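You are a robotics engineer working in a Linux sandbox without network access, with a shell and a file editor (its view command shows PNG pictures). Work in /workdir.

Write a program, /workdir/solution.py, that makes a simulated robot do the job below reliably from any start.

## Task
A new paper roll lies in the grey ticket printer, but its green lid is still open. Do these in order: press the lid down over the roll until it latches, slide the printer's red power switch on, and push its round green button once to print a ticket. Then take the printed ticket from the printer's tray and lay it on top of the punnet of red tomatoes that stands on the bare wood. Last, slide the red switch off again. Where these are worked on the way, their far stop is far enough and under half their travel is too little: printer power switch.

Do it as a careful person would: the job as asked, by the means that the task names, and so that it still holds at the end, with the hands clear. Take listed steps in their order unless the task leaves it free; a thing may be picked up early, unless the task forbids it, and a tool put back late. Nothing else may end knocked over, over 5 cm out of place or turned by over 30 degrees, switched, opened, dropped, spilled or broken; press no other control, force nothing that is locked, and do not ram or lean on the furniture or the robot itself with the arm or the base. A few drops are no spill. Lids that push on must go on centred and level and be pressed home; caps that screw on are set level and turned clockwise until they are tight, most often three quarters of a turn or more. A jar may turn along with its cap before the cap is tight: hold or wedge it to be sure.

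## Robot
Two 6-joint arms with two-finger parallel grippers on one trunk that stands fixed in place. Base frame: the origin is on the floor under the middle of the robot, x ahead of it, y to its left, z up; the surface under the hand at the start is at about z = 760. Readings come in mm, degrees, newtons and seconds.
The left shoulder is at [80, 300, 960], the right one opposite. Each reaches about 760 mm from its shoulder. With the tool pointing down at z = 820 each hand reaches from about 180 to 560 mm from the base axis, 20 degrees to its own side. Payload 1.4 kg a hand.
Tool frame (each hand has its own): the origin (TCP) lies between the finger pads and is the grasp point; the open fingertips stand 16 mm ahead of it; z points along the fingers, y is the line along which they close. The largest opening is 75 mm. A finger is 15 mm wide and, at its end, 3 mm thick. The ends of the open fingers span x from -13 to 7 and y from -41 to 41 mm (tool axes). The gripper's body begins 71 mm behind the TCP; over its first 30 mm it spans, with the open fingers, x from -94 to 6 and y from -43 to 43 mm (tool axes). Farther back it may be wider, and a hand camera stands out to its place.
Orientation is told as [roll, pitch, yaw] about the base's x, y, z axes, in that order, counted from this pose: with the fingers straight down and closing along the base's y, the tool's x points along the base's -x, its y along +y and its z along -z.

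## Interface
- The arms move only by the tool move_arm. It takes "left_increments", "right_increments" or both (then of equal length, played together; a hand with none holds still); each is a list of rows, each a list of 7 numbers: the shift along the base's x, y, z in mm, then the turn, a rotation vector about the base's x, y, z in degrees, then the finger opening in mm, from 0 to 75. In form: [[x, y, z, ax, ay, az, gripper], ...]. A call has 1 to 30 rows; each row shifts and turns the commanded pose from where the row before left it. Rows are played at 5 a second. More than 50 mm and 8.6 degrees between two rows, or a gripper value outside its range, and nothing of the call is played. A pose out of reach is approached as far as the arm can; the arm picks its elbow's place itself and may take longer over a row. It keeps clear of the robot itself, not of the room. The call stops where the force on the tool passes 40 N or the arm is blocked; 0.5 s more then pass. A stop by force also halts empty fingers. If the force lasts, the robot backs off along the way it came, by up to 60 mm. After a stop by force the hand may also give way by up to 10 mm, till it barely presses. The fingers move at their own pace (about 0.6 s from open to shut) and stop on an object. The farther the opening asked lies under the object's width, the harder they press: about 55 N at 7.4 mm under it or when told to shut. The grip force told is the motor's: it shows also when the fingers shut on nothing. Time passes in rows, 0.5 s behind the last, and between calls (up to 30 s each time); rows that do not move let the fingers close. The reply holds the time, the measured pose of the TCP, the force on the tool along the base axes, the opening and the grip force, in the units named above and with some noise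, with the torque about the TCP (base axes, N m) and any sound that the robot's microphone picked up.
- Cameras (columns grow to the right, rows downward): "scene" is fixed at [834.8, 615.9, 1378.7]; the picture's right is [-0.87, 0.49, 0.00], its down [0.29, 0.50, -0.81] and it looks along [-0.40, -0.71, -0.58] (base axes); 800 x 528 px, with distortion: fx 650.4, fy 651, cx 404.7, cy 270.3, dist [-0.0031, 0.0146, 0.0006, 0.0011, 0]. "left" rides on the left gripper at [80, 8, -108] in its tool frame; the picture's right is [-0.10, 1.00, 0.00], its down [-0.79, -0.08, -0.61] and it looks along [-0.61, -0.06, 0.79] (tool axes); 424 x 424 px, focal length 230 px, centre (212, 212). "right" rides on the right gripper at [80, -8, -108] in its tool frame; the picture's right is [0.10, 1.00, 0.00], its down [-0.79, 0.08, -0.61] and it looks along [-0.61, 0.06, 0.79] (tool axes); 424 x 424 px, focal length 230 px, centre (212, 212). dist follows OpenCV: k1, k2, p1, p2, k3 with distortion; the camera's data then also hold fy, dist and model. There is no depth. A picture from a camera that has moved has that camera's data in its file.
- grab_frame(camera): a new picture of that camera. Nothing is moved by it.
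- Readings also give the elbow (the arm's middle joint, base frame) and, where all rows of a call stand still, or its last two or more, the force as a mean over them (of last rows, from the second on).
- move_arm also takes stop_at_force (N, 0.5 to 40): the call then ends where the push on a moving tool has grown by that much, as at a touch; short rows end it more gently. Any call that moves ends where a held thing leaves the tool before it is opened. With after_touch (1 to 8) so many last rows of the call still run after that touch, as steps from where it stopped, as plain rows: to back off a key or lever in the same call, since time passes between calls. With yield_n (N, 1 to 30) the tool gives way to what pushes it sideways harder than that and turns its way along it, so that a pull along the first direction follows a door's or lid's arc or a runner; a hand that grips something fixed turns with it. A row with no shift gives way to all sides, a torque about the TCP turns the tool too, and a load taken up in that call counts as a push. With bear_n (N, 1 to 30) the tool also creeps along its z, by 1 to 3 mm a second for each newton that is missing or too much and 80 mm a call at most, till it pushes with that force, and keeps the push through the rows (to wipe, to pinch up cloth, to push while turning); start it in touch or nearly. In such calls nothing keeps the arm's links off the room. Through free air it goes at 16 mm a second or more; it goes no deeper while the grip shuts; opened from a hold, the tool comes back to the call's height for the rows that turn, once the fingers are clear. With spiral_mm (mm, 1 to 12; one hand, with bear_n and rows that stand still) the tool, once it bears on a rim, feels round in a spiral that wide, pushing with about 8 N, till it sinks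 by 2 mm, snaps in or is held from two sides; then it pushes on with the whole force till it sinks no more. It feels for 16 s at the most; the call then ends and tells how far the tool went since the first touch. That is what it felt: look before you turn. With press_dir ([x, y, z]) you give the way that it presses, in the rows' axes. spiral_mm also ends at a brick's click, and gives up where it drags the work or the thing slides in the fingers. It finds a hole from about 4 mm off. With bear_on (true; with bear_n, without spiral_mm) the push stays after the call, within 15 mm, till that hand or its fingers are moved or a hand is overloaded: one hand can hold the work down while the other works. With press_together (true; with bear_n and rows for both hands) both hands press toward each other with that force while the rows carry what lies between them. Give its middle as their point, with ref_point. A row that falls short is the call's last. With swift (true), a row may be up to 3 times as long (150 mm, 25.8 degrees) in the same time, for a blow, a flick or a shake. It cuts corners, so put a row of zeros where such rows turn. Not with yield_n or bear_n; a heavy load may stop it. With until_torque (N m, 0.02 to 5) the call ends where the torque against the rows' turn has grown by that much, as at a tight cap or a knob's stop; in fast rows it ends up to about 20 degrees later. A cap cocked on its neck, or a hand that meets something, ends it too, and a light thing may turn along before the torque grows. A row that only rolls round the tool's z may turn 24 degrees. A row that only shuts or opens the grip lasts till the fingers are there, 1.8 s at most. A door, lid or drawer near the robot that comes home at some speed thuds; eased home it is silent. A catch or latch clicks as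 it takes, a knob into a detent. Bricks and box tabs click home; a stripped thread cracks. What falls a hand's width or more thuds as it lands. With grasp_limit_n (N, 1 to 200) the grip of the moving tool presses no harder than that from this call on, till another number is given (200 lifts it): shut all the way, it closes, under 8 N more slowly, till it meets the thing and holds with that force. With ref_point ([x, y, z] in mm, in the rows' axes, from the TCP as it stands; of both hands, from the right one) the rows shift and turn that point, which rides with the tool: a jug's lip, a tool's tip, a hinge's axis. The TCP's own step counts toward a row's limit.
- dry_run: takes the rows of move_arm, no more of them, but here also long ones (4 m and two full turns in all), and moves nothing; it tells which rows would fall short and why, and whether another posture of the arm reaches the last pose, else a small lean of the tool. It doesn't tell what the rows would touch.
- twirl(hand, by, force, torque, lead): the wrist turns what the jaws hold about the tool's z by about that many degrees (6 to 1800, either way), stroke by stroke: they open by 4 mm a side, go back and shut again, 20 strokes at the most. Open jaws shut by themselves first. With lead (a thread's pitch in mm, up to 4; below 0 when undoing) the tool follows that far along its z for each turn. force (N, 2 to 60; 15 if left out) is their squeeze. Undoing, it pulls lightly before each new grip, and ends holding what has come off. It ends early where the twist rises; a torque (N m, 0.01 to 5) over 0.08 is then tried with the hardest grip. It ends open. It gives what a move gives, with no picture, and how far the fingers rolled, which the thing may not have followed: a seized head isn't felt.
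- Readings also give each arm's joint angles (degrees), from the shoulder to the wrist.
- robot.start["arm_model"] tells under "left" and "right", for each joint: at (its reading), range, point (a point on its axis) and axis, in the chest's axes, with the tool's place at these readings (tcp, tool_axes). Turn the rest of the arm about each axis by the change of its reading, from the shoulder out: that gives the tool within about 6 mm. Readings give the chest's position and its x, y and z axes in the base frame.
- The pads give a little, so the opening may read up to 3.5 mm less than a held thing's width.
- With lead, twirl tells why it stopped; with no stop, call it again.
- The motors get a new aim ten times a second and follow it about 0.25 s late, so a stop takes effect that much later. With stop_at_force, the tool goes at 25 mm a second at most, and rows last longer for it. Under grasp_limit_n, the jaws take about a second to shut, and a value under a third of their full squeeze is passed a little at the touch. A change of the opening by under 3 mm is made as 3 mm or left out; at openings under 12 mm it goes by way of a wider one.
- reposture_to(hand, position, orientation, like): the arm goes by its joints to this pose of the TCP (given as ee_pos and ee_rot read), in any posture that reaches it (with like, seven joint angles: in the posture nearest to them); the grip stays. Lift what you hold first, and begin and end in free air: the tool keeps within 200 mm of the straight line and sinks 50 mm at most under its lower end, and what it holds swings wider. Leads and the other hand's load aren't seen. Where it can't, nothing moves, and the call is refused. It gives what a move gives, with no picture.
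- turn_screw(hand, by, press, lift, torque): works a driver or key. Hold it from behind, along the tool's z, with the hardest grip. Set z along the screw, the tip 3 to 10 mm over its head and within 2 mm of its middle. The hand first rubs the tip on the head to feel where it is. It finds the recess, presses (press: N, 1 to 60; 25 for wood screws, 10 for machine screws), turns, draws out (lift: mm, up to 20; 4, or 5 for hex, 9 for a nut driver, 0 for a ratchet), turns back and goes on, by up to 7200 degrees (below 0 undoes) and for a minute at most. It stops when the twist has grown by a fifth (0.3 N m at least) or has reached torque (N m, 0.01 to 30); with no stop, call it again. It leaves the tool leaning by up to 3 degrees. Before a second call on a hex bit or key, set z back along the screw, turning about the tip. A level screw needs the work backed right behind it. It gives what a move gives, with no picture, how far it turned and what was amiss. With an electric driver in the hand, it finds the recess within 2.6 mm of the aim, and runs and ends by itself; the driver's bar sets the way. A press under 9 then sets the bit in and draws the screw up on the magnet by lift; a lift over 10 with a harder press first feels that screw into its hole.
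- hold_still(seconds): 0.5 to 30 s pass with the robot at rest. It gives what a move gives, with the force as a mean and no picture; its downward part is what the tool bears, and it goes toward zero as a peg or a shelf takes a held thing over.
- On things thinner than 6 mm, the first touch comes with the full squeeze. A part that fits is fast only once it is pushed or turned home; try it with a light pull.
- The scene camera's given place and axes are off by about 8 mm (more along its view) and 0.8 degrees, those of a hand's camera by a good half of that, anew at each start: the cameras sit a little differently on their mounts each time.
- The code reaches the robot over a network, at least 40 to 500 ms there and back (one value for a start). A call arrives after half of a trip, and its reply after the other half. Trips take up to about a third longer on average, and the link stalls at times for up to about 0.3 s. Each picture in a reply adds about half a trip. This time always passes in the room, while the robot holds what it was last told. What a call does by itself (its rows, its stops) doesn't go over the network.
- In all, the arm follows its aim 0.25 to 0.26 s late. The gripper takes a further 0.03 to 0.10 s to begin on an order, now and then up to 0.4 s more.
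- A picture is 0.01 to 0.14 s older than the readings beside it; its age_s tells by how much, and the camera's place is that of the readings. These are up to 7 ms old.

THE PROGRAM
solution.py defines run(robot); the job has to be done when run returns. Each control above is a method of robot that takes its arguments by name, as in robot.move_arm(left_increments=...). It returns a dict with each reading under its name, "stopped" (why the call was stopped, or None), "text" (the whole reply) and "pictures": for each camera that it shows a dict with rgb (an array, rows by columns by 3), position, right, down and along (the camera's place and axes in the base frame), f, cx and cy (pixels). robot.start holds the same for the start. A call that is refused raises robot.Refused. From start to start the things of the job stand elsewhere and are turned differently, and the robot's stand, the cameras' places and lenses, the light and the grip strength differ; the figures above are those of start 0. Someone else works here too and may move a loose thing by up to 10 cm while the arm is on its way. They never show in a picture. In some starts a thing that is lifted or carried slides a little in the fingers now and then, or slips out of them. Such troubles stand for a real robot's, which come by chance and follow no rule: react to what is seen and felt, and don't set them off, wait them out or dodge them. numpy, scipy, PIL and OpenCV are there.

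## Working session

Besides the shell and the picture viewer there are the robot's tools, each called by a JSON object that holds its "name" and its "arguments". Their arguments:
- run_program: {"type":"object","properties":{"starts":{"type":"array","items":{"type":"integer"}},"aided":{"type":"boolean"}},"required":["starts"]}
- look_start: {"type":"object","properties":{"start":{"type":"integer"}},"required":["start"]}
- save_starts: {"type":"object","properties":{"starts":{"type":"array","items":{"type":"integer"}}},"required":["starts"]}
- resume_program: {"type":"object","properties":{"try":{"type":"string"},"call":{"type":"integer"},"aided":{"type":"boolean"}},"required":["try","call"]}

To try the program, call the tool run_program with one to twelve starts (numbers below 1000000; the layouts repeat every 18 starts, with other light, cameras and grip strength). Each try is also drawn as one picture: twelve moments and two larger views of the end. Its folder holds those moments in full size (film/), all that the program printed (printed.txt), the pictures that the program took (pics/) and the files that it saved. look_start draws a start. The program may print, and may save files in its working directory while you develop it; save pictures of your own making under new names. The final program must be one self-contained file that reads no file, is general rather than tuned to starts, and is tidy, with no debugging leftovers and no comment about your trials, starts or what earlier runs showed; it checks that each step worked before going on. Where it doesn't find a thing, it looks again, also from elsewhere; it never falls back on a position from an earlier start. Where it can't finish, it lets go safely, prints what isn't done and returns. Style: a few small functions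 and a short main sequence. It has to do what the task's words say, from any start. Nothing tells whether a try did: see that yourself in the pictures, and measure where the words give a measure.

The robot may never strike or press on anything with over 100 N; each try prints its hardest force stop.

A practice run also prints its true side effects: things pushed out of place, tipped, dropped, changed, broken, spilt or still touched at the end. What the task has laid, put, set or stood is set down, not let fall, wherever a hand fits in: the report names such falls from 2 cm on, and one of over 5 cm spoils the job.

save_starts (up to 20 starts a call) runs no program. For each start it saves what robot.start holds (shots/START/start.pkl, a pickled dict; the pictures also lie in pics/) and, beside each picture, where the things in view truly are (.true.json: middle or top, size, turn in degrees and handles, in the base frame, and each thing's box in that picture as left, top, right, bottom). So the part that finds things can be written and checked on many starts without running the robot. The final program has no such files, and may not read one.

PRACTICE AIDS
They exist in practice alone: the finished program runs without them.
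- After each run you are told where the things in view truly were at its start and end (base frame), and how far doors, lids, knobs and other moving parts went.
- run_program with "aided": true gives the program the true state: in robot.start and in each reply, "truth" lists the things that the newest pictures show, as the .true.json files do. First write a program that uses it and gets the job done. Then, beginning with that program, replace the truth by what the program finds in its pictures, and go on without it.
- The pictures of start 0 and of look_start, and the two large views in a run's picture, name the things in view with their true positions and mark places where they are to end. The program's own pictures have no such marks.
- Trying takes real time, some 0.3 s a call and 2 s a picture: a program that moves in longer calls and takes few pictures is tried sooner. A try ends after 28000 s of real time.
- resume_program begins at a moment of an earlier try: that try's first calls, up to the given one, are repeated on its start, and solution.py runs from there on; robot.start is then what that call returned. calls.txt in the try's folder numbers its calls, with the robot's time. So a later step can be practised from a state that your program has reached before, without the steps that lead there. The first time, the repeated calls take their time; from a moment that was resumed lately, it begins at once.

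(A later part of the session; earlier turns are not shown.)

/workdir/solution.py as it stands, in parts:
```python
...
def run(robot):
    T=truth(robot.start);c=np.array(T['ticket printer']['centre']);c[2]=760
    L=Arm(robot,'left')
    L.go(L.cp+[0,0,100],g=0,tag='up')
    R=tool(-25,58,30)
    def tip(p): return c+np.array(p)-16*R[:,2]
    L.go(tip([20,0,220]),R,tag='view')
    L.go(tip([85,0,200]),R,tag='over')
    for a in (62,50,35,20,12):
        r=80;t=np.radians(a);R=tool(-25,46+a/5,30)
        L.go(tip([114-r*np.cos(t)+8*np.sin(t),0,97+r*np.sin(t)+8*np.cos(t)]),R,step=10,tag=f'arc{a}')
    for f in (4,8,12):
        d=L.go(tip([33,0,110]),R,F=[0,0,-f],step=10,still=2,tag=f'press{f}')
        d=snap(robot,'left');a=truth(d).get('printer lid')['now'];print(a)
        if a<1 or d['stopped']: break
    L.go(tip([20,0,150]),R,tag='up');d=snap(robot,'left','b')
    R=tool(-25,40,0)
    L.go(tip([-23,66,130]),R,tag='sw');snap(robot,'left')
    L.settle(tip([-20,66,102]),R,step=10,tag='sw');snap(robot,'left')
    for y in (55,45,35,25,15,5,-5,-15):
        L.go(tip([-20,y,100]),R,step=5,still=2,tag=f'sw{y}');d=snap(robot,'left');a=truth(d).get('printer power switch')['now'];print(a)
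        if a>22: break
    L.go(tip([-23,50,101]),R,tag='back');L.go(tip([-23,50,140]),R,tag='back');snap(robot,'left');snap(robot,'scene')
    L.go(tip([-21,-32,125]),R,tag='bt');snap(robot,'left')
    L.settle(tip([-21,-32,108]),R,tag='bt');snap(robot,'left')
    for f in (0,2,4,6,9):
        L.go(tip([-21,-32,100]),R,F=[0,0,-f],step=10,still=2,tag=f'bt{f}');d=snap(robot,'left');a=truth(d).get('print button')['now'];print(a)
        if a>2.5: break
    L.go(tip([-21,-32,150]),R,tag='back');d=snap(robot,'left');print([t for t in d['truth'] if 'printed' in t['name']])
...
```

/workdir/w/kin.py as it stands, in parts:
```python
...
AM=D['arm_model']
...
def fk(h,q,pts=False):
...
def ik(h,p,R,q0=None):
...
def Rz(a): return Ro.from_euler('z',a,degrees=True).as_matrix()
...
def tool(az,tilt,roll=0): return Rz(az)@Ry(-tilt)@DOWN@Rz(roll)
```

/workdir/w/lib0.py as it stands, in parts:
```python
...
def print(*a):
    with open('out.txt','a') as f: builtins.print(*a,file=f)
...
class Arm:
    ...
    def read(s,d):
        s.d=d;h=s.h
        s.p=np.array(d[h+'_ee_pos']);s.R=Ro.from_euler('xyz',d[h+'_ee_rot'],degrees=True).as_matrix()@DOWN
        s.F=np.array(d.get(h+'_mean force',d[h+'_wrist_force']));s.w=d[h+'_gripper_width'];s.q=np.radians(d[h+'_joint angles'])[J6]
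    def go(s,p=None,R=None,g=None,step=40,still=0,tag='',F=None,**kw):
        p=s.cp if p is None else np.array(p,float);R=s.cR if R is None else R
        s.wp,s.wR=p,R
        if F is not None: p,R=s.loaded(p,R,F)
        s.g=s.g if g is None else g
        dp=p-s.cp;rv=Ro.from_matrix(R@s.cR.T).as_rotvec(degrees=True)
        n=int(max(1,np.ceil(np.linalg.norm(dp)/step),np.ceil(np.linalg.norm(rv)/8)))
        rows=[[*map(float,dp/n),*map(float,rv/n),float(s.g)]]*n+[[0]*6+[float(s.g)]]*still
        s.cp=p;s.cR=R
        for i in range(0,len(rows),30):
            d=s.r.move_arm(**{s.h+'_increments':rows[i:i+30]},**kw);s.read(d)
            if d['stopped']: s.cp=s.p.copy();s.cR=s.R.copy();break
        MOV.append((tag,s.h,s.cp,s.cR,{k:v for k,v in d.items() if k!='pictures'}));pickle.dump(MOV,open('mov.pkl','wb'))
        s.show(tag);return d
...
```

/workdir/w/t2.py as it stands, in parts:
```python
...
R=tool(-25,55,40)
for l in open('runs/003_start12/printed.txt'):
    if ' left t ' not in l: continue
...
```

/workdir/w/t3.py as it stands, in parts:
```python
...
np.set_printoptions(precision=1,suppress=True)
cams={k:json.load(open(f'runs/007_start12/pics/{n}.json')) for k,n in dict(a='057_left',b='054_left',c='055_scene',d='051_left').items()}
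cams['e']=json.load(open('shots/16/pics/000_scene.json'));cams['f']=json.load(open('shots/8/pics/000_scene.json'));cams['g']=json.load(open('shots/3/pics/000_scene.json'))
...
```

```bash
cd /workdir; cat > w/t4.py <<'E'
import sys;sys.path.insert(0,'w')
from kin import *
import json
def ray(i,u,v):
    c=json.load(open(f'shots/{i}/pics/000_scene.json'));d=np.array(c['along'])+np.array(c['right'])*(u-c['cx'])/c['f']+np.array(c['down'])*(v-c['cy'])/c['f'];return np.array(c['position']),d/np.linalg.norm(d)
def tri(*o):
    A=0;b=0
    for x in o:
        p,d=ray(*x);M=np.eye(3)-np.outer(d,d);A=A+M;b=b+M@p
    return np.linalg.solve(A,b).round()
print('block FR top',tri((12,106,318),(7,410,118),(9,209,404)),'bottom',tri((12,106,350),(7,411,141),(9,207,441)),'FL top',tri((12,418,108),(7,704,353),(13,607,107)))
for h,s in (('right',1),('left',-1)):
  for c in ((596,70),(596,-30),(496,-30),(496,20),(496,70)):
    out=[]
    for az in (0,10,20,30,40,50):
        R=tool(s*az,70,-90*s);q0=np.array(AM[h]['at']);q0[6]=-90
        q,e,m=ik(h,np.array([c[0]-132,c[1],795.]),R,q0);P=fk(h,q,True)[2]
        out.append(f'{az}:{m:.0f} w{P[4].round().astype(int).tolist()}' if e<1 else f'{az}:X')
    print(h,c,*out, 'camdir',R[:,0].round(1))
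for p in ((347,-346),(376,-356),(384,-335),(452,-245),(507,-173),(638,-96),(594,-319),(300,-300)):
  for tilt in (60,45):
    out=[]
    for az in (-80,-60,-40,-20,0,20,40,60,80):
        R=tool(az,tilt,-90);q0=np.array(AM['right']['at']);q0[6]=-90
        q,e,m=ik('right',np.array([*p,835.])-35*Rz(az)[:,0],R,q0)
        out.append(f'{az}:{m:.0f}' if e<1 else f'{az}:X')
    print(p,tilt,*out)
E
python3 w/t4.py
```

```text
block FR top [ 193. -419.  883.] bottom [ 177. -438.  808.] FL top [179. 415. 860.]
right (596, 70) 0:34 w[277, 62, 895] 10:44 w[268, 31, 887] 20:38 w[264, 2, 882] 30:30 w[265, -25, 879] 40:26 w[271, -50, 878] 50:24 w[281, -71, 877] camdir [ 0.8 -0.6 -0. ]
right (596, -30) 0:39 w[268, -36, 889] 10:28 w[259, -65, 884] 20:20 w[255, -92, 880] 30:15 w[256, -117, 878] 40:12 w[262, -140, 877] 50:12 w[272, -160, 878] camdir [ 0.8 -0.6 -0. ]
right (496, -30) 0:30 w[184, -37, 900] 10:25 w[174, -70, 891] 20:13 w[170, -100, 884] 30:3 w[170, -128, 880] 40:X 50:X camdir [ 0.8 -0.6 -0. ]
right (496, 20) 0:27 w[188, 15, 903] 10:36 w[178, -20, 893] 20:24 w[175, -52, 886] 30:14 w[175, -80, 881] 40:7 w[180, -106, 878] 50:3 w[188, -127, 877] camdir [ 0.8 -0.6 -0. ]
right (496, 70) 0:26 w[191, 67, 906] 10:34 w[182, 30, 895] 20:34 w[178, -2, 887] 30:24 w[179, -32, 882] 40:17 w[184, -58, 879] 50:12 w[194, -81, 877] camdir [ 0.8 -0.6 -0. ]
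left (596, 70) 0:31 w[264, 74, 887] 10:21 w[255, 102, 882] 20:13 w[251, 128, 879] 30:9 w[252, 152, 877] 40:7 w[257, 174, 877] 50:9 w[269, 193, 879] camdir [ 0.8  0.6 -0. ]
left (596, -30) 0:36 w[274, -23, 893] 10:40 w[265, 8, 886] 20:30 w[261, 36, 881] 30:24 w[262, 63, 879] 40:20 w[268, 87, 877] 50:19 w[278, 107, 877] camdir [ 0.8  0.6 -0. ]
left (496, -30) 0:27 w[188, -25, 904] 10:35 w[179, 10, 893] 20:26 w[175, 42, 886] 30:16 w[176, 71, 881] 40:9 w[181, 96, 878] 50:5 w[189, 118, 877] camdir [ 0.8  0.6 -0. ]
left (496, 20) 0:29 w[185, 27, 901] 10:28 w[175, 60, 891] 20:15 w[171, 91, 884] 30:5 w[171, 118, 880] 40:X 50:X camdir [ 0.8  0.6 -0. ]
left (496, 70) 0:32 w[180, 78, 897] 10:15 w[170, 110, 888] 20:3 w[165, 138, 883] 30:X 40:X 50:X camdir [ 0.8  0.6 -0. ]
(347, -346) 60 -80:31 -60:28 -40:15 -20:X 0:X 20:X 40:X 60:X 80:X
(347, -346) 45 -80:43 -60:40 -40:21 -20:6 0:X 20:X 40:X 60:X 80:X
(376, -356) 60 -80:30 -60:28 -40:18 -20:1 0:X 20:X 40:X 60:X 80:X
(376, -356) 45 -80:43 -60:44 -40:25 -20:11 0:4 20:X 40:X 60:X 80:X
(384, -335) 60 -80:29 -60:28 -40:23 -20:5 0:X 20:X 40:X 60:X 80:X
(384, -335) 45 -80:39 -60:43 -40:30 -20:14 0:5 20:1 40:X 60:X 80:X
(452, -245) 60 -80:X -60:28 -40:31 -20:30 0:16 20:10 40:0 60:X 80:X
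(452, -245) 45 -80:13 -60:42 -40:46 -20:39 0:25 20:20 40:X 60:X 80:X
(507, -173) 60 -80:X -60:12 -40:30 -20:41 0:36 20:27 40:11 60:X 80:X
(507, -173) 45 -80:X -60:19 -40:45 -20:53 0:46 20:29 40:7 60:X 80:X
(638, -96) 60 -80:X -60:X -40:X -20:42 0:45 20:31 40:16 60:X 80:X
(638, -96) 45 -80:X -60:X -40:X -20:52 0:50 20:31 40:12 60:X 80:X
(594, -319) 60 -80:X -60:30 -40:41 -20:46 0:30 20:14 40:X 60:X 80:X
(594, -319) 45 -80:X -60:40 -40:53 -20:51 0:31 20:10 40:X 60:X 80:X
(300, -300) 60 -80:22 -60:31 -40:22 -20:X 0:X 20:X 40:X 60:X 80:X
(300, -300) 45 -80:35 -60:40 -40:22 -20:6 0:X 20:X 40:X 60:X 80:X
```

```bash
cd /workdir; cat > w/vis0.py <<'E'
import numpy as np,cv2,itertools
from scipy.spatial.transform import Rotation as Ro
from scipy.optimize import least_squares
from scipy.ndimage import map_coordinates
def project(c,P):
    d=(np.asarray(P)-c['position'])@np.array([c['right'],c['down'],c['along']]).T
    return d[...,:2]/np.maximum(d[...,2:],1)*c['f']+[c['cx']-.5,c['cy']-.5]
def fib(n):
    i=np.arange(n)+.5;z=1-2*i/n;a=i*2.39996;r=np.sqrt(1-z*z);return np.c_[r*np.cos(a),r*np.sin(a),z]
BALL=np.vstack([fib(120)])
def block(size,r): return np.sign(BALL)*(np.array(size)/2-r)+BALL*r
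def disc(R,h,r):
    B=fib(400);u=B[:,:2]/np.linalg.norm(B[:,:2],axis=1)[:,None];return np.c_[u*(R-r),np.sign(B[:,2])*(h/2-r)]+B*r
def parts(m,lid,on):
    sw=block(m[0:3],m[3])+[m[4],43-on,92+m[2]/2]
    bt=disc(m[5],m[6],m[7])+[-21,-32,m[8]-m[6]/2]
    ld=(block(m[9:12],m[12])+[m[13],0,m[14]])@Ro.from_euler('y',lid,degrees=True).as_matrix().T+[114,0,97]
    return [sw,bt,ld]
def outline(c,P,step=4):
    uv=project(c,P);k=cv2.convexHull(uv.astype(np.float32),returnPoints=False)[:,0];k2=np.roll(k,-1)
    L=np.linalg.norm(uv[k2]-uv[k],axis=1);cs=np.r_[0,np.cumsum(L)];n=int(np.clip(cs[-1]/step,12,80))
    s=(np.arange(n)+.5)*cs[-1]/n;j=np.searchsorted(cs,s)-1;t=(s-cs[j])/L[j]
    e=(uv[k2]-uv[k])[j]/L[j,None]
    return k[j],k2[j],t[:,None],np.c_[e[:,1],-e[:,0]]
def edges(ch,uv,n,reach,floor):
    s=np.arange(-reach-1,reach+1.01,.5);xy=uv[:,None]+s[None,:,None]*n[:,None]
    v=map_coordinates(ch,[xy[...,1],xy[...,0]],order=1,cval=np.nan);g=v[:,:-4]-v[:,4:];ok=np.isfinite(g).all(1);g=np.nan_to_num(g)
    j=g.argmax(1);i=np.arange(len(j));top=g[i,j];ok&=(top>floor)&(j>0)&(j<g.shape[1]-1)
    w=np.clip(g-.5*top[:,None],0,None)*(abs(np.arange(g.shape[1])-j[:,None])<=4)
    return uv+n*((w@s[2:-2])/(w.sum(1)+1e-9))[:,None],ok
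E
cat > w/fitmodel.py <<'E'
import sys;sys.path.insert(0,'w')
from vis0 import *
import pickle
from scipy.sparse import lil_matrix
np.set_printoptions(precision=1,suppress=True,linewidth=200)
V=[]
for r,sel in (('006_start12',slice(0,None,2)),('006_start3',slice(0,None,3)),('006_start2',slice(0,None,3)),('007_start12',slice(0,None,2)),('005_start12',slice(0,None,3)),('003_start12',slice(0,9))):
    for tag,cam,d in pickle.load(open(f'runs/{r}/log.pkl','rb'))[sel]:
        T={t['name']:t for t in d['truth']}
        if cam=='scene' or not all(k in T for k in ('ticket printer','printer lid','printer power switch')):continue
        c=d['pictures'][cam];f=cv2.GaussianBlur(c['rgb'].astype(np.float32),(0,0),.7);ch=f[...,1]-f[...,0]
        V.append(dict(c=c,ch=ch,o=np.array(T['ticket printer']['centre'])*[1,1,0]+[0,0,760],lid=T['printer lid']['now'],on=T['printer power switch']['now'],x=np.zeros(6),r=r))
m=np.array([14,18,14,2,-23,11,7,1.5,99.5,96,126,6,2,-48,0.])
def W(v,x,P): return P@Ro.from_rotvec(x[3:],degrees=True).as_matrix().T+v['o']+x[:3]
def meas(v,reach):
    M=[]
    for P,sg in zip(parts(m,v['lid'],v['on']),(-1,1,1)):
        Pw=W(v,v['x'],P);a,b,t,n=outline(v['c'],Pw);uv=project(v['c'],Pw[a]*(1-t)+Pw[b]*t);e,ok=edges(sg*v['ch'],uv,n,reach,14);M.append((a[ok],b[ok],t[ok],n[ok],e[ok]))
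    v['M']=M
def res(v,x,m):
    r=[((project(v['c'],W(v,x,P[a]*(1-t)+P[b]*t))-e)*n).sum(1) for P,(a,b,t,n,e) in zip(parts(m,v['lid'],v['on']),v['M'])]
    return np.concatenate(r+[x/[15,15,15,3,3,3]])
def poses(reach):
    for v in V:
        meas(v,reach);v['x']=least_squares(lambda x:res(v,x,m),v['x'],loss='cauchy',f_scale=reach/5).x
for reach in (16,10,6,4): poses(reach)
for it in range(6):
    H=np.eye(len(m))*.05;g=np.zeros(len(m))
    for v in V:
        meas(v,3);r=res(v,v['x'],m);w=1/np.sqrt(1+(r/.6)**2)
        Jx=np.array([res(v,v['x']+e*.01,m)-r for e in np.eye(6)]).T/.01*w[:,None];Jm=np.array([res(v,v['x'],m+e*.01)-r for e in np.eye(len(m))]).T/.01*w[:,None]
        Jm=Jm-Jx@np.linalg.lstsq(Jx,Jm,rcond=None)[0];H+=Jm.T@Jm;g+=Jm.T@(r*w)
    m=m-np.linalg.solve(H,g);poses(3);print(m)
for v in V[::4]: r=res(v,v['x'],m);print(v['r'],v['x'],len(r),np.round(np.median(abs(r)),2))
ims=[]
for v in V[::len(V)//8][:8]:
    im=cv2.resize(v['c']['rgb'][:260,60:400,::-1],None,fx=1.4,fy=1.4)
    for P in parts(m,v['lid'],v['on']): cv2.polylines(im,[(cv2.convexHull(((project(v['c'],W(v,v['x'],P))-[60,0]+.5)*1.4-.5).astype(np.float32))*16).astype(np.int32)],True,(255,0,255),1,cv2.LINE_AA,4)
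    ims.append(im)
cv2.imwrite('w/z.png',np.vstack([np.hstack(ims[:4]),np.hstack(ims[4:])]))
E
time python3 w/fitmodel.py
```

```text
[ 16.4  15.8  13.8   2.3 -22.9  11.3   7.3   1.4  99.2  97.1 126.8   6.4   2.6 -47.8   0.2]
[ 17.6  14.7  13.8   2.5 -22.8  11.4   7.3   1.2  99.2  97.7 127.2   6.8   3.  -47.9   0.5]
[ 17.9  14.1  13.7   2.3 -22.9  11.5   7.3   1.1  99.1  98.  127.3   6.7   3.  -48.1   0.5]
[ 17.9  13.9  13.8   2.3 -23.   11.5   7.2   1.   99.   98.3 127.3   6.7   3.1 -48.    0.3]
[ 17.9  13.9  13.7   2.2 -23.1  11.5   7.2   0.9  99.   98.5 127.3   6.8   3.2 -47.8   0.3]
[ 17.9  13.8  13.7   2.2 -23.1  11.5   7.1   0.9  98.9  98.6 127.2   6.9   3.3 -47.6   0.2]
006_start12 [-5.3 -1.   0.4 -0.1  3.4  6.7] 48 0.35
006_start12 [ 4.5 -4.9 -3.4 -0.9  1.4  1. ] 73 0.13
006_start12 [-5.5  3.6  9.4  1.6  0.7  1.4] 58 0.12
006_start12 [-4.9  5.8 11.1  1.6  0.8  2. ] 79 0.09
006_start3 [-50.4   9.1  18.8  -1.3   9.7   8.2] 41 0.23
006_start3 [ 7.5  4.  10.5 -1.5  2.   8.6] 31 0.34
006_start2 [-12.2 -16.9  17.4  -1.   -0.5   0.2] 50 0.27
006_start2 [-19.1  -6.   18.7  -1.3   0.3   7.3] 54 0.15
006_start2 [-1.3 11.8  5.   2.4  2.   0. ] 92 0.09
007_start12 [ 3.  -8.4 -4.7 -0.5 -0.2 -0. ] 77 0.23
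007_start12 [ 1.6 -6.4 -4.6  0.3 -0.5 -0.7] 75 0.27
005_start12 [ 1.3 -7.6 -4.2 -0.8  0.2  0.4] 106 0.17
005_start12 [ 2.  -6.9 -3.5 -0.7 -0.2 -0.1] 78 0.14
003_start12 [ 6.9 -5.8 -6.1 -0.9 -0.5  0.7] 53 0.07
real	0m14.893s
user	0m14.655s
sys	0m0.260s
```

View /workdir/w/z.png

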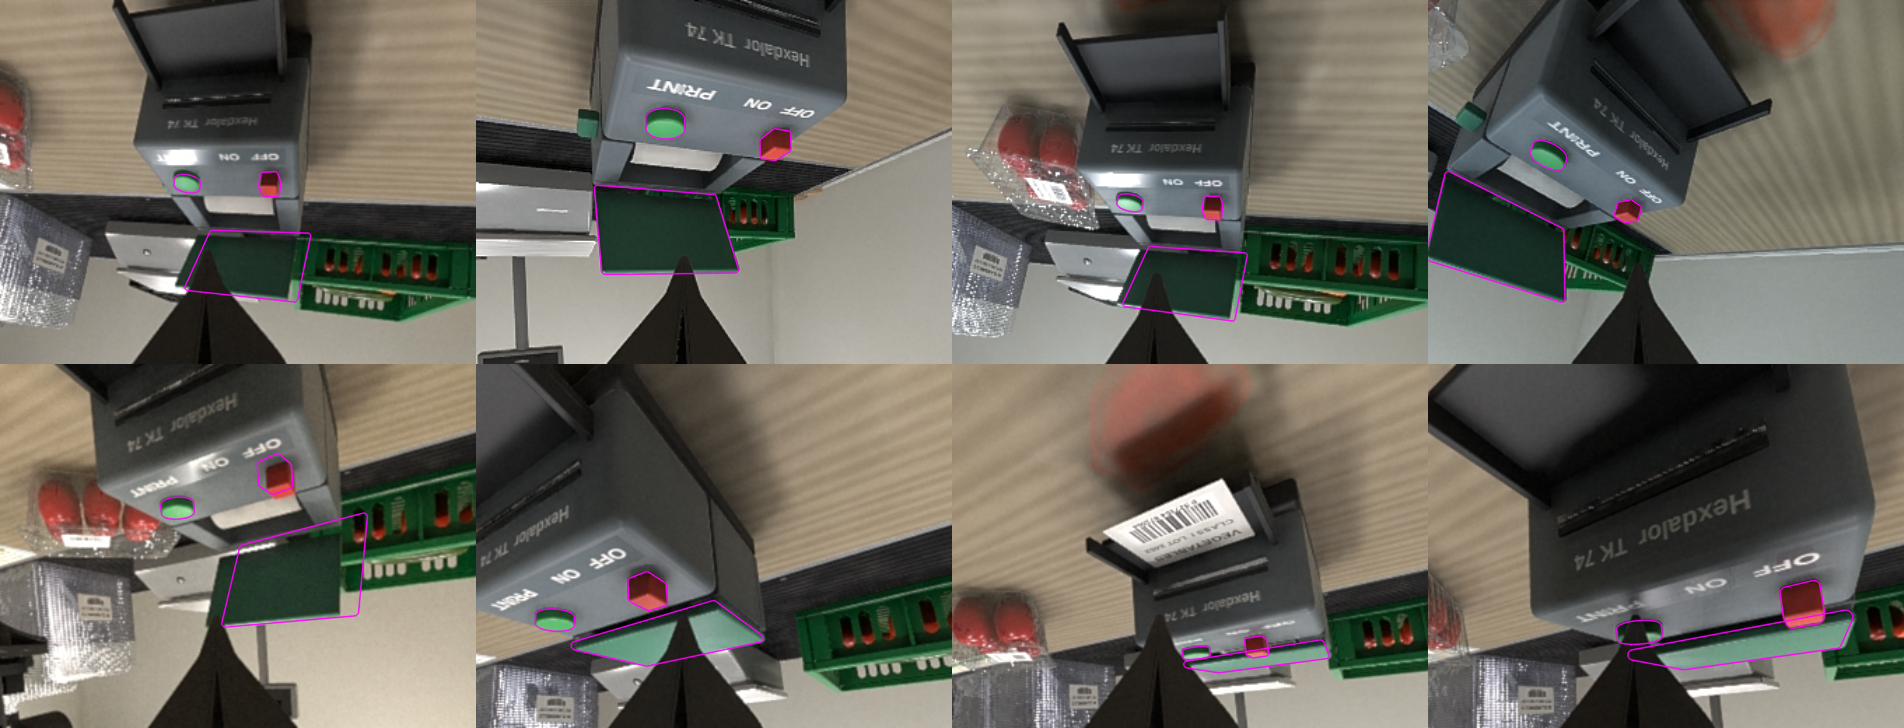

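```bash
cd /workdir; python3 -c "
import cv2,numpy as np
ims=[cv2.resize(cv2.imread(f'shots/{i}/pics/000_{h}.png')[150:270,110:320],None,fx=1.5,fy=1.5,interpolation=cv2.INTER_CUBIC) for h in ('left','right') for i in range(0,18,2)]
cv2.imwrite('w/z.png',np.vstack([np.hstack(ims[i:i+6]) for i in range(0,18,6)]))"
```

```text
(no output)
```

View /workdir/w/z.png

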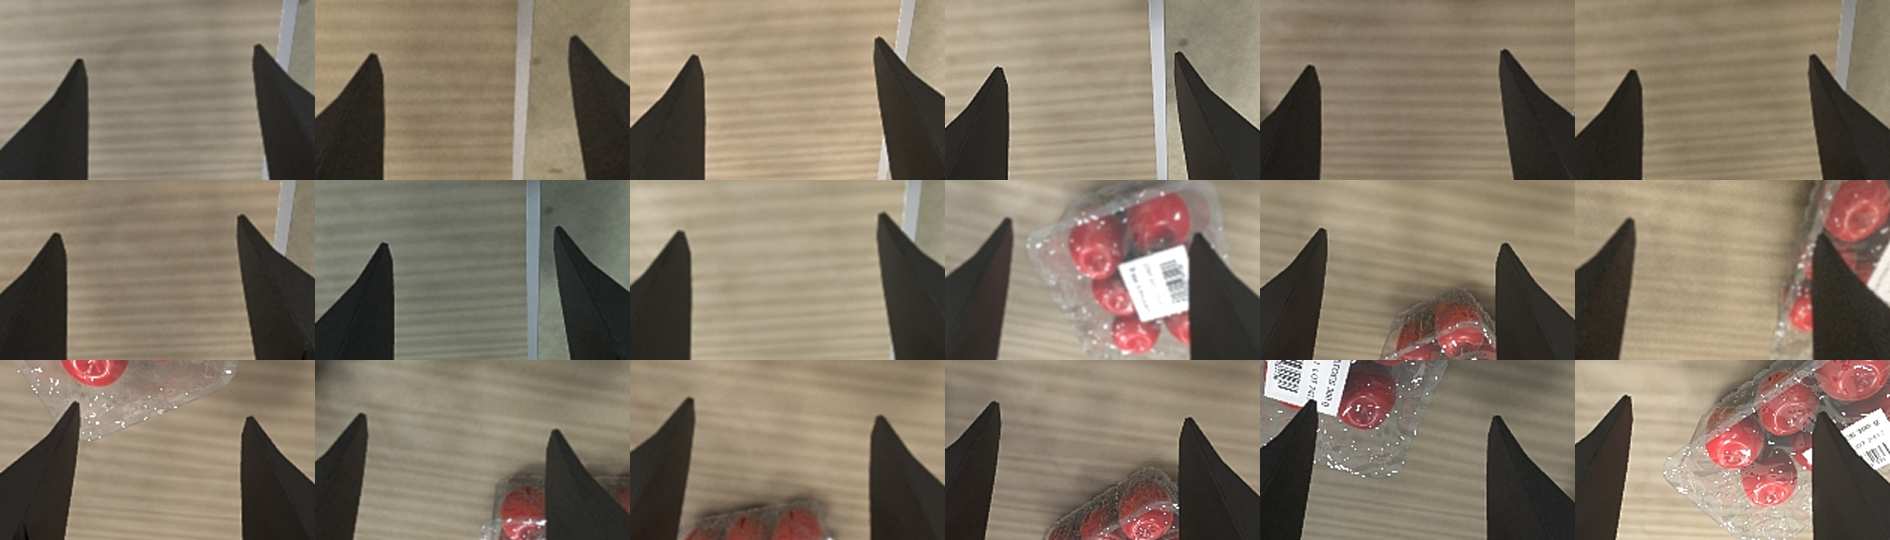

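```bash
cd /workdir; cat > w/vis.py <<'E'
import numpy as np, cv2
from scipy.ndimage import map_coordinates
from scipy.spatial.transform import Rotation

def turn(*vector):
    return Rotation.from_rotvec(vector, degrees=True).as_matrix()

def sphere(n):
    i = np.arange(n) + 0.5
    z = 1 - 2 * i / n
    return np.c_[np.sqrt(1 - z * z)[:, None] * np.c_[np.cos(2.4 * i), np.sin(2.4 * i)], z]
BALL = sphere(120)

def block(xs, ys, zs, radius=0.0):
    low, high = np.array([xs, ys, zs], float).T
    return np.where(BALL > 0, high - radius, low + radius) + BALL * radius

def disc(radius, zs):
    a = np.linspace(0, 2 * np.pi, 32, endpoint=False)
    return np.vstack([np.c_[radius * np.cos(a), radius * np.sin(a), np.full(32, z)] for z in zs])

class View:
    def __init__(self, picture, shift=0):
        self.rgb = picture["rgb"]
        self.origin = np.array(picture["position"]) + shift
        self.axes = np.array([picture["right"], picture["down"], picture["along"]])
        self.focal, self.centre = picture["f"], np.array([picture["cx"], picture["cy"]]) - 0.5
        r, g, b = cv2.split(cv2.GaussianBlur(self.rgb.astype(np.float32), (0, 0), 0.6))
        red = (r - g) / (r + g + 20)
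        light = np.log(np.minimum(b, g) + 20)
        self.maps = {"red": np.clip(red * 3, 0, 1.5), "green": np.clip(-red * 5, 0, 1.5),
                     "grey": np.clip((b - r) / (b + r + 20) * 7, -1.5, 0.3),
                     "white": 2 * light, "dark": -1.5 * np.log(np.maximum(r, b) + 40)}
        self.hidden = np.zeros(red.shape, np.uint8)

    def project(self, points):
        d = (points - self.origin) @ self.axes.T
        return self.centre + self.focal * d[..., :2] / np.maximum(d[..., 2:], 1)

    def cover(self, mask, points):
        cv2.fillConvexPoly(mask, cv2.convexHull(np.clip(self.project(points), -3e3, 3e3).round().astype(np.int32)), 1)

    def sample(self, image, uv, outside=np.nan):
        return map_coordinates(image, [uv[..., 1], uv[..., 0]], order=1, cval=outside, output=float)

def outline(view, points):
    uv = view.project(points)
    a = cv2.convexHull(uv.astype(np.float32), returnPoints=False)[:, 0]
    b = np.roll(a, -1)
    length = np.linalg.norm(uv[b] - uv[a], axis=1)
    run = np.r_[0, np.cumsum(length)]
    n = int(np.clip(run[-1] / 4, 12, 120))
    s = (np.arange(n) + 0.5) * run[-1] / n
    k = np.searchsorted(run, s) - 1
    t = ((s - run[k]) / length[k])[:, None]
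    along = (uv[b] - uv[a])[k] / length[k, None]
    return (lambda p: view.project(p[a[k]] * (1 - t) + p[b[k]] * t)), along[:, ::-1] * [1, -1]

def linearise(view, model, x):
    shapes = model(x)
    nudged = [model(x + 0.1 * e) for e in np.eye(len(x))]
    rims = []
    for i, (colour, points) in enumerate(shapes):
        place, normal = outline(view, points)
        uv = place(points)
        slope = np.stack([(place(m[i][1]) - uv) / 0.1 for m in nudged], -1)
        hidden = view.hidden.copy()
        for j, (other, p) in enumerate(shapes):
            if j != i and other == colour == "grey" or j < i and colour != "grey":
                view.cover(hidden, p)
        free = view.sample(hidden, uv + 3 * normal, 1) + view.sample(view.hidden, uv - 3 * normal, 1) == 0
        rims.append((view.maps[colour], uv[free], normal[free], slope[free]))
    return rims

def edge_offsets(view, image, uv, normal, reach):
    s = np.arange(-reach - 1.5, reach + 1.6, 0.5)
    profile = view.sample(image, uv[:, None] + s[:, None] * normal[:, None])
    drop = np.nan_to_num(profile[:, :-6] - profile[:, 6:])
    best, top = drop.argmax(1)[:, None], drop.max(1, initial=0)
    weight = np.clip(drop - top[:, None] / 2, 0, None) * (abs(np.arange(drop.shape[1]) - best) <= 4)
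    return weight @ s[3:-3] / (weight.sum(1) + 1e-9), top > 0.3

def rough_search(view, rims, spread):
    rng = np.random.default_rng(0)
    best = np.zeros(len(spread))
    for scale, width in ((1.0, 5), (0.4, 4), (0.2, 3)):
        trials = np.vstack([best, best + rng.normal(size=(1500, len(spread))) * spread * scale])
        score = -0.02 * ((trials / spread) ** 2).sum(1)
        for image, uv, normal, slope in rims:
            pick = slice(None, None, len(uv) // 25 + 1)
            at = uv[pick] + np.einsum("nij,tj->tni", slope[pick], trials)
            soft = cv2.GaussianBlur(image, (0, 0), width / 2)
            step = view.sample(soft, at - width * normal[pick]) - view.sample(soft, at + width * normal[pick])
            score += np.clip(np.nan_to_num(step), -0.3, 0.8).sum(1) / (step.shape[1] + 8) * 3
        best = trials[score.argmax()]
    return best

def fit(view, model, guess, spread):
    guess, spread = np.array(guess, float), np.array(spread, float)
    x = guess + rough_search(view, linearise(view, model, guess), spread)
    for reach in (7, 5, 3, 3):
        rows, gaps, counts = [], [], []
        for image, uv, normal, slope in linearise(view, model, x):
            gap, seen = edge_offsets(view, image, uv, normal, reach)
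            rows.append(np.einsum("ni,nij->nj", normal, slope)[seen])
            gaps.append(gap[seen])
            counts.append(len(uv))
        A, b, step = np.vstack(rows), np.concatenate(gaps), np.zeros(len(x))
        for _ in range(8):
            w = 1 / (1 + ((b - A @ step) / (reach / 4)) ** 2)
            step = np.linalg.solve(A.T * w @ A + np.diag(spread ** -2), A.T * w @ b + (guess - x) / spread ** 2)
        x = x + step
    return x, [np.sum(abs(g - r @ step) < 1.2) / max(n, 10) for r, g, n in zip(rows, gaps, counts)]
E
cat > w/fitfing.py <<'E'
import sys;sys.path.insert(0,'w')
from vis import *
import pickle
np.set_printoptions(precision=1,suppress=True,linewidth=200)
DOWN=np.diag([-1.,1,-1])
def tips(m,g=75):
    half=np.array([[x,y,z] for xs,ys,z in (((-3,m[0]),(m[1],m[2]),16),((-8,m[3]),(0,m[4]),m[5]),((-13,m[6]),(0,m[7]),-12)) for x in xs for y in ys])+[0,g/2,0]
    return [half,half*[1,-1,1]]
m=np.array([2,0,2.5,6,5,4,7,10.])
V=[]
for i in range(18):
    d=pickle.load(open(f'shots/{i}/start.pkl','rb'))
    for h in ('left','right'):
        V.append(dict(v=View(d['pictures'][h]),p=np.array(d[h+'_ee_pos']),R=Rotation.from_euler('xyz',d[h+'_ee_rot'],degrees=True).as_matrix()@DOWN,h=h,g=d[h+'_gripper_width']))
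def mod(v,m): return lambda x:[('dark',(t+x)@v['R'].T+v['p']) for t in tips(m,v['g'])]
for it in range(5):
    H=np.eye(len(m))*.5;g=np.zeros(len(m))
    for v in V:
        v['x'],v['s']=fit(v['v'],mod(v,m),[0,0,0],[5,5,5])
        A=[];b=[]
        for im,uv,n,sl in linearise(v['v'],lambda y:mod(v,y[3:])(y[:3]),np.r_[v['x'],m]):
            gap,seen=edge_offsets(v['v'],im,uv,n,3);A.append(np.einsum('ni,nij->nj',n,sl)[seen]);b.append(gap[seen])
        A=np.vstack(A);b=np.concatenate(b);w=1/np.sqrt(1+(b/.7)**2);A=A*w[:,None];b=b*w
        Jx,Jm=A[:,:3],A[:,3:];Jm=Jm-Jx@np.linalg.lstsq(Jx,Jm,rcond=None)[0];H+=Jm.T@Jm;g+=Jm.T@b
    m=m+np.linalg.solve(H,g);X=np.array([v['x'] for v in V]);print(m,'L',X[::2].mean(0),'R',X[1::2].mean(0),X.std(0),np.min([v['s'] for v in V]).round(2),np.mean([v['s'] for v in V]).round(2))
ims=[]
for v in V[:8]:
    im=cv2.resize(v['v'].rgb[160:240,120:310,::-1],None,fx=2.5,fy=2.5,interpolation=cv2.INTER_CUBIC)
    for _,P in mod(v,m)(v['x']): cv2.polylines(im,[(cv2.convexHull(((v['v'].project(P)-[120,160]+.5)*2.5-.5).astype(np.float32))*16).astype(np.int32)],True,(255,0,255),1,cv2.LINE_AA,4)
    ims.append(im)
cv2.imwrite('w/z.png',np.vstack([np.hstack(ims[:4]),np.hstack(ims[4:])]))
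E
time python3 w/fitfing.py
```

```text
[ 3.1  1.5  5.7  9.5  4.5  1.   5.9 10.7] L [-3.  -0.6  3.9] R [-2.6 -0.5  2.8] [4.9 3.  4.6] 0.22 0.31
[ 6.   1.8  5.5 11.3  4.6 -0.   6.3 11.2] L [-4.6 -0.7  6.2] R [-4.2 -0.3  4.3] [5.1 3.  5.2] 0.39 0.52
[ 8.5  1.9  4.5 12.2  4.7 -1.   6.5 11.7] L [-6.  -0.7  6.2] R [-5.5 -0.3  4.3] [5.1 3.  5.4] 0.47 0.6
[ 9.6  1.9  4.2 12.7  5.  -1.7  6.8 12. ] L [-6.8 -0.7  6. ] R [-6.4 -0.3  4.1] [5.1 3.1 5.4] 0.56 0.65
[10.2  1.9  4.1 12.8  5.3 -2.2  6.8 12.3] L [-7.4 -0.7  5.8] R [-7.  -0.3  3.9] [5.2 3.  5.5] 0.57 0.65
real	0m9.285s
user	0m9.003s
sys	0m0.316s
```

View /workdir/w/z.png

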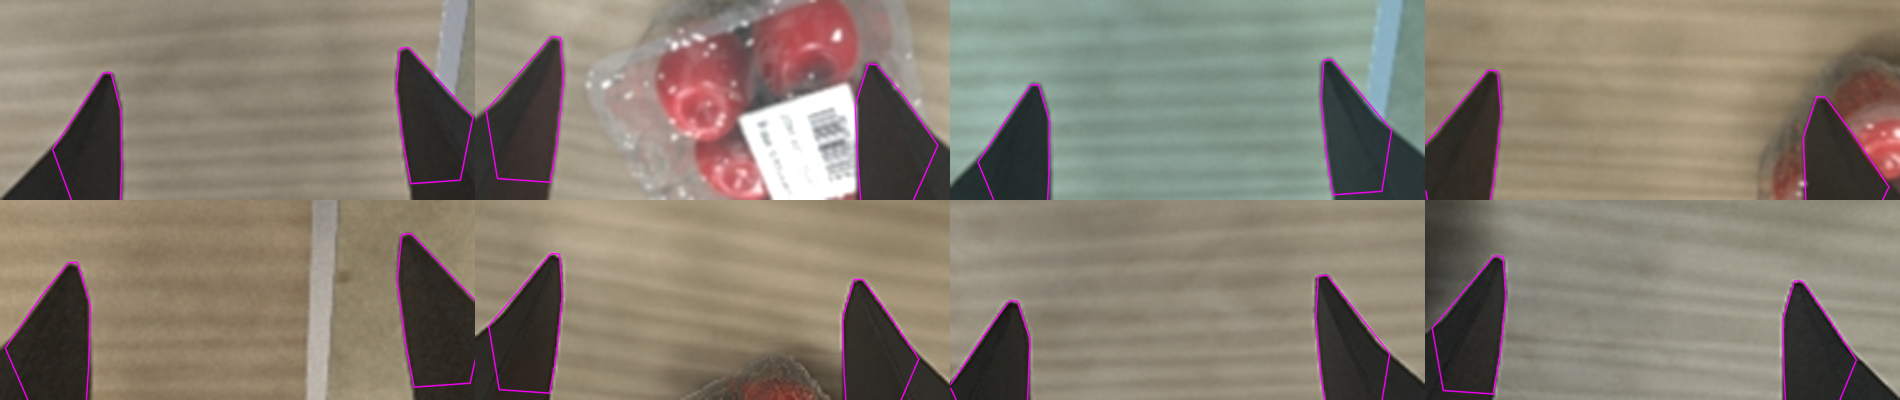

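```bash
cd /workdir; python3 - <<'E'
s=open('w/fitfing.py').read()
s=s.replace("((-3,m[0]),(m[1],m[2]),16),((-8,m[3]),(0,m[4]),m[5]),((-13,m[6]),(0,m[7]),-12)","((m[8],m[0]),(m[1],m[2]),16),((m[9],m[3]),(m[11],m[4]),m[5]),((m[10],m[6]),(m[11],m[7]),-12)")
s=s.replace("m=np.array([2,0,2.5,6,5,4,7,10.])","m=np.array([3,0,2.5,6,5,4,7,10.,-3,-8,-13,0])")
s=s.replace("range(5)","range(9)")
s=s.replace("Jx,Jm=A[:,:3],A[:,3:];","A=np.vstack([A,np.eye(3,A.shape[1])*.4]);b=np.r_[b,-v['x']*.4];Jx,Jm=A[:,:3],A[:,3:];")
open('w/fitfing.py','w').write(s)
E
python3 w/fitfing.py | tail -3
```

```text
[  6.    0.1   2.5   7.5   2.7   7.7   4.1   9.5  -4.2 -12.9 -26.8   0.1] L [-0.5 -0.4  0.2] R [-0.1 -0.5 -1.8] [5.  3.  5.4] 0.61 0.66
[  6.    0.1   2.5   7.4   2.7   7.3   4.    9.5  -4.4 -14.  -27.4   0.3] L [-0.5 -0.5  0.3] R [-0.  -0.5 -1.7] [5.  3.  5.4] 0.6 0.66
[  5.9   0.1   2.5   7.4   2.8   6.8   3.6   9.8  -4.5 -14.9 -27.8   0.4] L [-0.4 -0.5  0.3] R [ 0.  -0.5 -1.7] [5.  3.  5.4] 0.6 0.66
```

```bash
cd /workdir; cat > w/fitmodel.py <<'E'
import sys;sys.path.insert(0,'w')
from vis import *
import pickle
np.set_printoptions(precision=1,suppress=True,linewidth=220)
DOWN=np.diag([-1.,1,-1])
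def fingers(g,pad=0):
    half=np.array([[x,y,z] for xs,t,z in (((-4,6),2.5,16),((-14,7),3,7),((-26,7),8.5,-12),((-60,10),32,-60)) for x in xs for y in (0,t)])+[0,g/2,0]
    return [half,half*[1,-1,1]]
names='swx swy swh swr btR bt0 bt1 l0 l1 lw lt lr  bx0 bx1 bw bz br  r0 ry0 ry1 rz0 rz1 f0 fw fz0 fz1'.split()
m=np.array([9,7,106,2.2,11.5,92,98.8,-97,1,63.5,3.4,3, -67,116,65,92,6, -131,45,49,35,44,-114,49,31,35])
def parts(m,lid,on):
    p=dict(zip(names,m));g=lambda *k:[p[x] for x in k]
    return [('red',block((-23-p['swx'],-23+p['swx']),(43-on-p['swy'],43-on+p['swy']),(92,p['swh']),p['swr'])),
     ('green',disc(p['btR'],g('bt0','bt1'))+[-21,-32,0]),
     ('green',block(g('l0','l1'),(-p['lw'],p['lw']),(-p['lt'],p['lt']),p['lr'])@turn(0,lid,0).T+[114,0,97]),
     ('grey',block(g('bx0','bx1'),(-p['bw'],p['bw']),(0,p['bz']),p['br'])),
     ('grey',block((p['r0'],-66),g('ry0','ry1'),g('rz0','rz1'))),('grey',block((p['r0'],-66),(-p['ry1'],-p['ry0']),g('rz0','rz1'))),
     ('grey',block((p['f0'],-66),(-p['fw'],p['fw']),g('fz0','fz1')))]
V=[]
for r,sel in (('006_start12',slice(0,None,2)),('006_start3',slice(0,None,2)),('006_start2',slice(0,None,2)),('007_start12',slice(0,-5,3)),('005_start12',slice(0,None,3))):
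    for tag,cam,d in pickle.load(open(f'runs/{r}/log.pkl','rb'))[sel]:
        T={t['name']:t for t in d['truth']}
        if cam=='scene' or not all(k in T for k in ('ticket printer','printer lid','printer power switch')):continue
        v=View(d['pictures'][cam]);cv2.fillConvexPoly(v.hidden,np.array([[200,170],[222,170],[310,310],[110,310]]),1);v.hidden[300:]=1
        V.append(dict(v=v,o=np.array(T['ticket printer']['centre'])*[1,1,0]+[0,0,760],lid=T['printer lid']['now'],on=T['printer power switch']['now'],r=r))
def mod(v,m): return lambda x:[(c,(P-[-23,0,92])@turn(*x[3:6]).T+[-23,0,92]+v['o']+x[:3]) for c,P in parts(m,v['lid'],v['on'])]
for it in range(4):
    H=np.eye(len(m))*.3;g=np.zeros(len(m))
    for v in V:
        v['x'],v['s']=fit(v['v'],mod(v,m),np.zeros(6),[10,10,10,2,2,2])
        A=[];b=[]
        for im,uv,n,sl in linearise(v['v'],lambda y:mod(v,y[6:])(y[:6]),np.r_[v['x'],m]):
            gap,seen=edge_offsets(v['v'],im,uv,n,4);A.append(np.einsum('ni,nij->nj',n,sl)[seen]);b.append(gap[seen])
        A=np.vstack(A);b=np.concatenate(b);w=1/np.sqrt(1+(b/1.2)**2);A=A*w[:,None];b=b*w
        Jx,Jm=A[:,:6],A[:,6:];Jm=Jm-Jx@np.linalg.lstsq(Jx,Jm,rcond=None)[0];H+=Jm.T@Jm;g+=Jm.T@b
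    m=m+np.linalg.solve(H,g)
print({k:round(float(x),1) for k,x in zip(names,m)})
for v in V[::3]: print(v['r'],v['x'],(np.array(v['s'])*10).round().astype(int))
ims=[]
for v in sorted(V,key=lambda v:sum(v['s'][:4]))[:5]+V[::len(V)//3][:3]:
    im=cv2.resize(v['v'].rgb[:260,60:400,::-1],None,fx=1.4,fy=1.4)
    for _,P in mod(v,m)(v['x']): cv2.polylines(im,[(cv2.convexHull(((v['v'].project(P)-[60,0]+.5)*1.4-.5).astype(np.float32))*16).astype(np.int32)],True,(255,0,255),1,cv2.LINE_AA,4)
    ims.append(im)
cv2.imwrite('w/z.png',np.vstack([np.hstack(ims[:4]),np.hstack(ims[4:])]))
E
time python3 w/fitmodel.py
```

```text
{'swx': 9.2, 'swy': 6.9, 'swh': 106.9, 'swr': 3.2, 'btR': 11.6, 'bt0': 92.5, 'bt1': 98.8, 'l0': -91.3, 'l1': 0.2, 'lw': 62.7, 'lt': 3.9, 'lr': 2.8, 'bx0': -65.5, 'bx1': 113.1, 'bw': 64.4, 'bz': 92.0, 'br': 5.8, 'r0': -130.0, 'ry0': 46.5, 'ry1': 50.2, 'rz0': 37.3, 'rz1': 43.9, 'f0': -115.1, 'fw': 50.4, 'fz0': 31.4, 'fz1': 35.1}
006_start12 [ 6.3 -5.1 -3.3 -1.7 -1.7  0. ] [10 10  7  5  5  8 10]
006_start12 [ 5.8 -6.1 -2.9 -1.5 -0.9  0.7] [10  9  7  3  0  8  9]
006_start12 [ 6.7 -6.5 -3.7 -1.4 -1.6  1. ] [10 10  8  4  0  2  0]
006_start12 [-7.   5.3  8.2  2.1 -0.6  1.9] [9 9 6 6 8 2 8]
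006_start12 [-2.8  2.9 10.8  1.9 -1.   1.9] [10 10  6  3 10  0  9]
006_start3 [ 2.9 -9.8  8.1 -0.5 -1.  -1.5] [10  6  9  4  2  8 10]
006_start3 [ 2.  -7.2  9.2 -0.  -0.5 -1. ] [ 9  8  7  2  0 10  9]
006_start3 [ 8.7  3.1  6.2  0.2 -1.1 -0.5] [ 9 10  5  5  6  0  0]
006_start3 [ 8.5  0.1  6.4 -0.  -1.8 -1. ] [10 10  9  6 10  5  5]
006_start3 [10.1  2.1  6.3  0.1 -1.  -0.5] [ 0 10  5  5  9  2  9]
006_start2 [-6.1 -7.4 15.4 -2.4 -2.9 -2.6] [10 10  4  5  0  8  9]
006_start2 [ -8.5 -11.1  15.8  -2.5  -2.7  -2.6] [10 10  5  6  3 10  4]
006_start2 [ 4.4  3.6  6.3  1.9  0.5 -0.5] [ 8 10  5  6  4  0  0]
006_start2 [ 2.6  8.   3.9  2.7  0.4 -0. ] [ 8 10  5  5 10  0  9]
007_start12 [-0.4 -6.1 -5.  -0.8  0.2  0.5] [10 10  8  3  0  0  0]
007_start12 [ 2.6 -3.4 -3.8 -0.6 -0.6  1. ] [10 10  8  3  0 10 10]
005_start12 [ 1.3 -6.  -4.4 -0.8  0.   0.7] [10 10  7  2  0  0  0]
005_start12 [ 4.7 -2.5 -3.5 -0.4 -0.3  0.8] [ 8 10  7  3  0 10 10]
005_start12 [ 7.2 -6.1 -2.5 -0.2  0.6 -0.1] [5 4 9 2 0 8 7]
real	0m28.842s
user	0m28.498s
sys	0m0.512s
```

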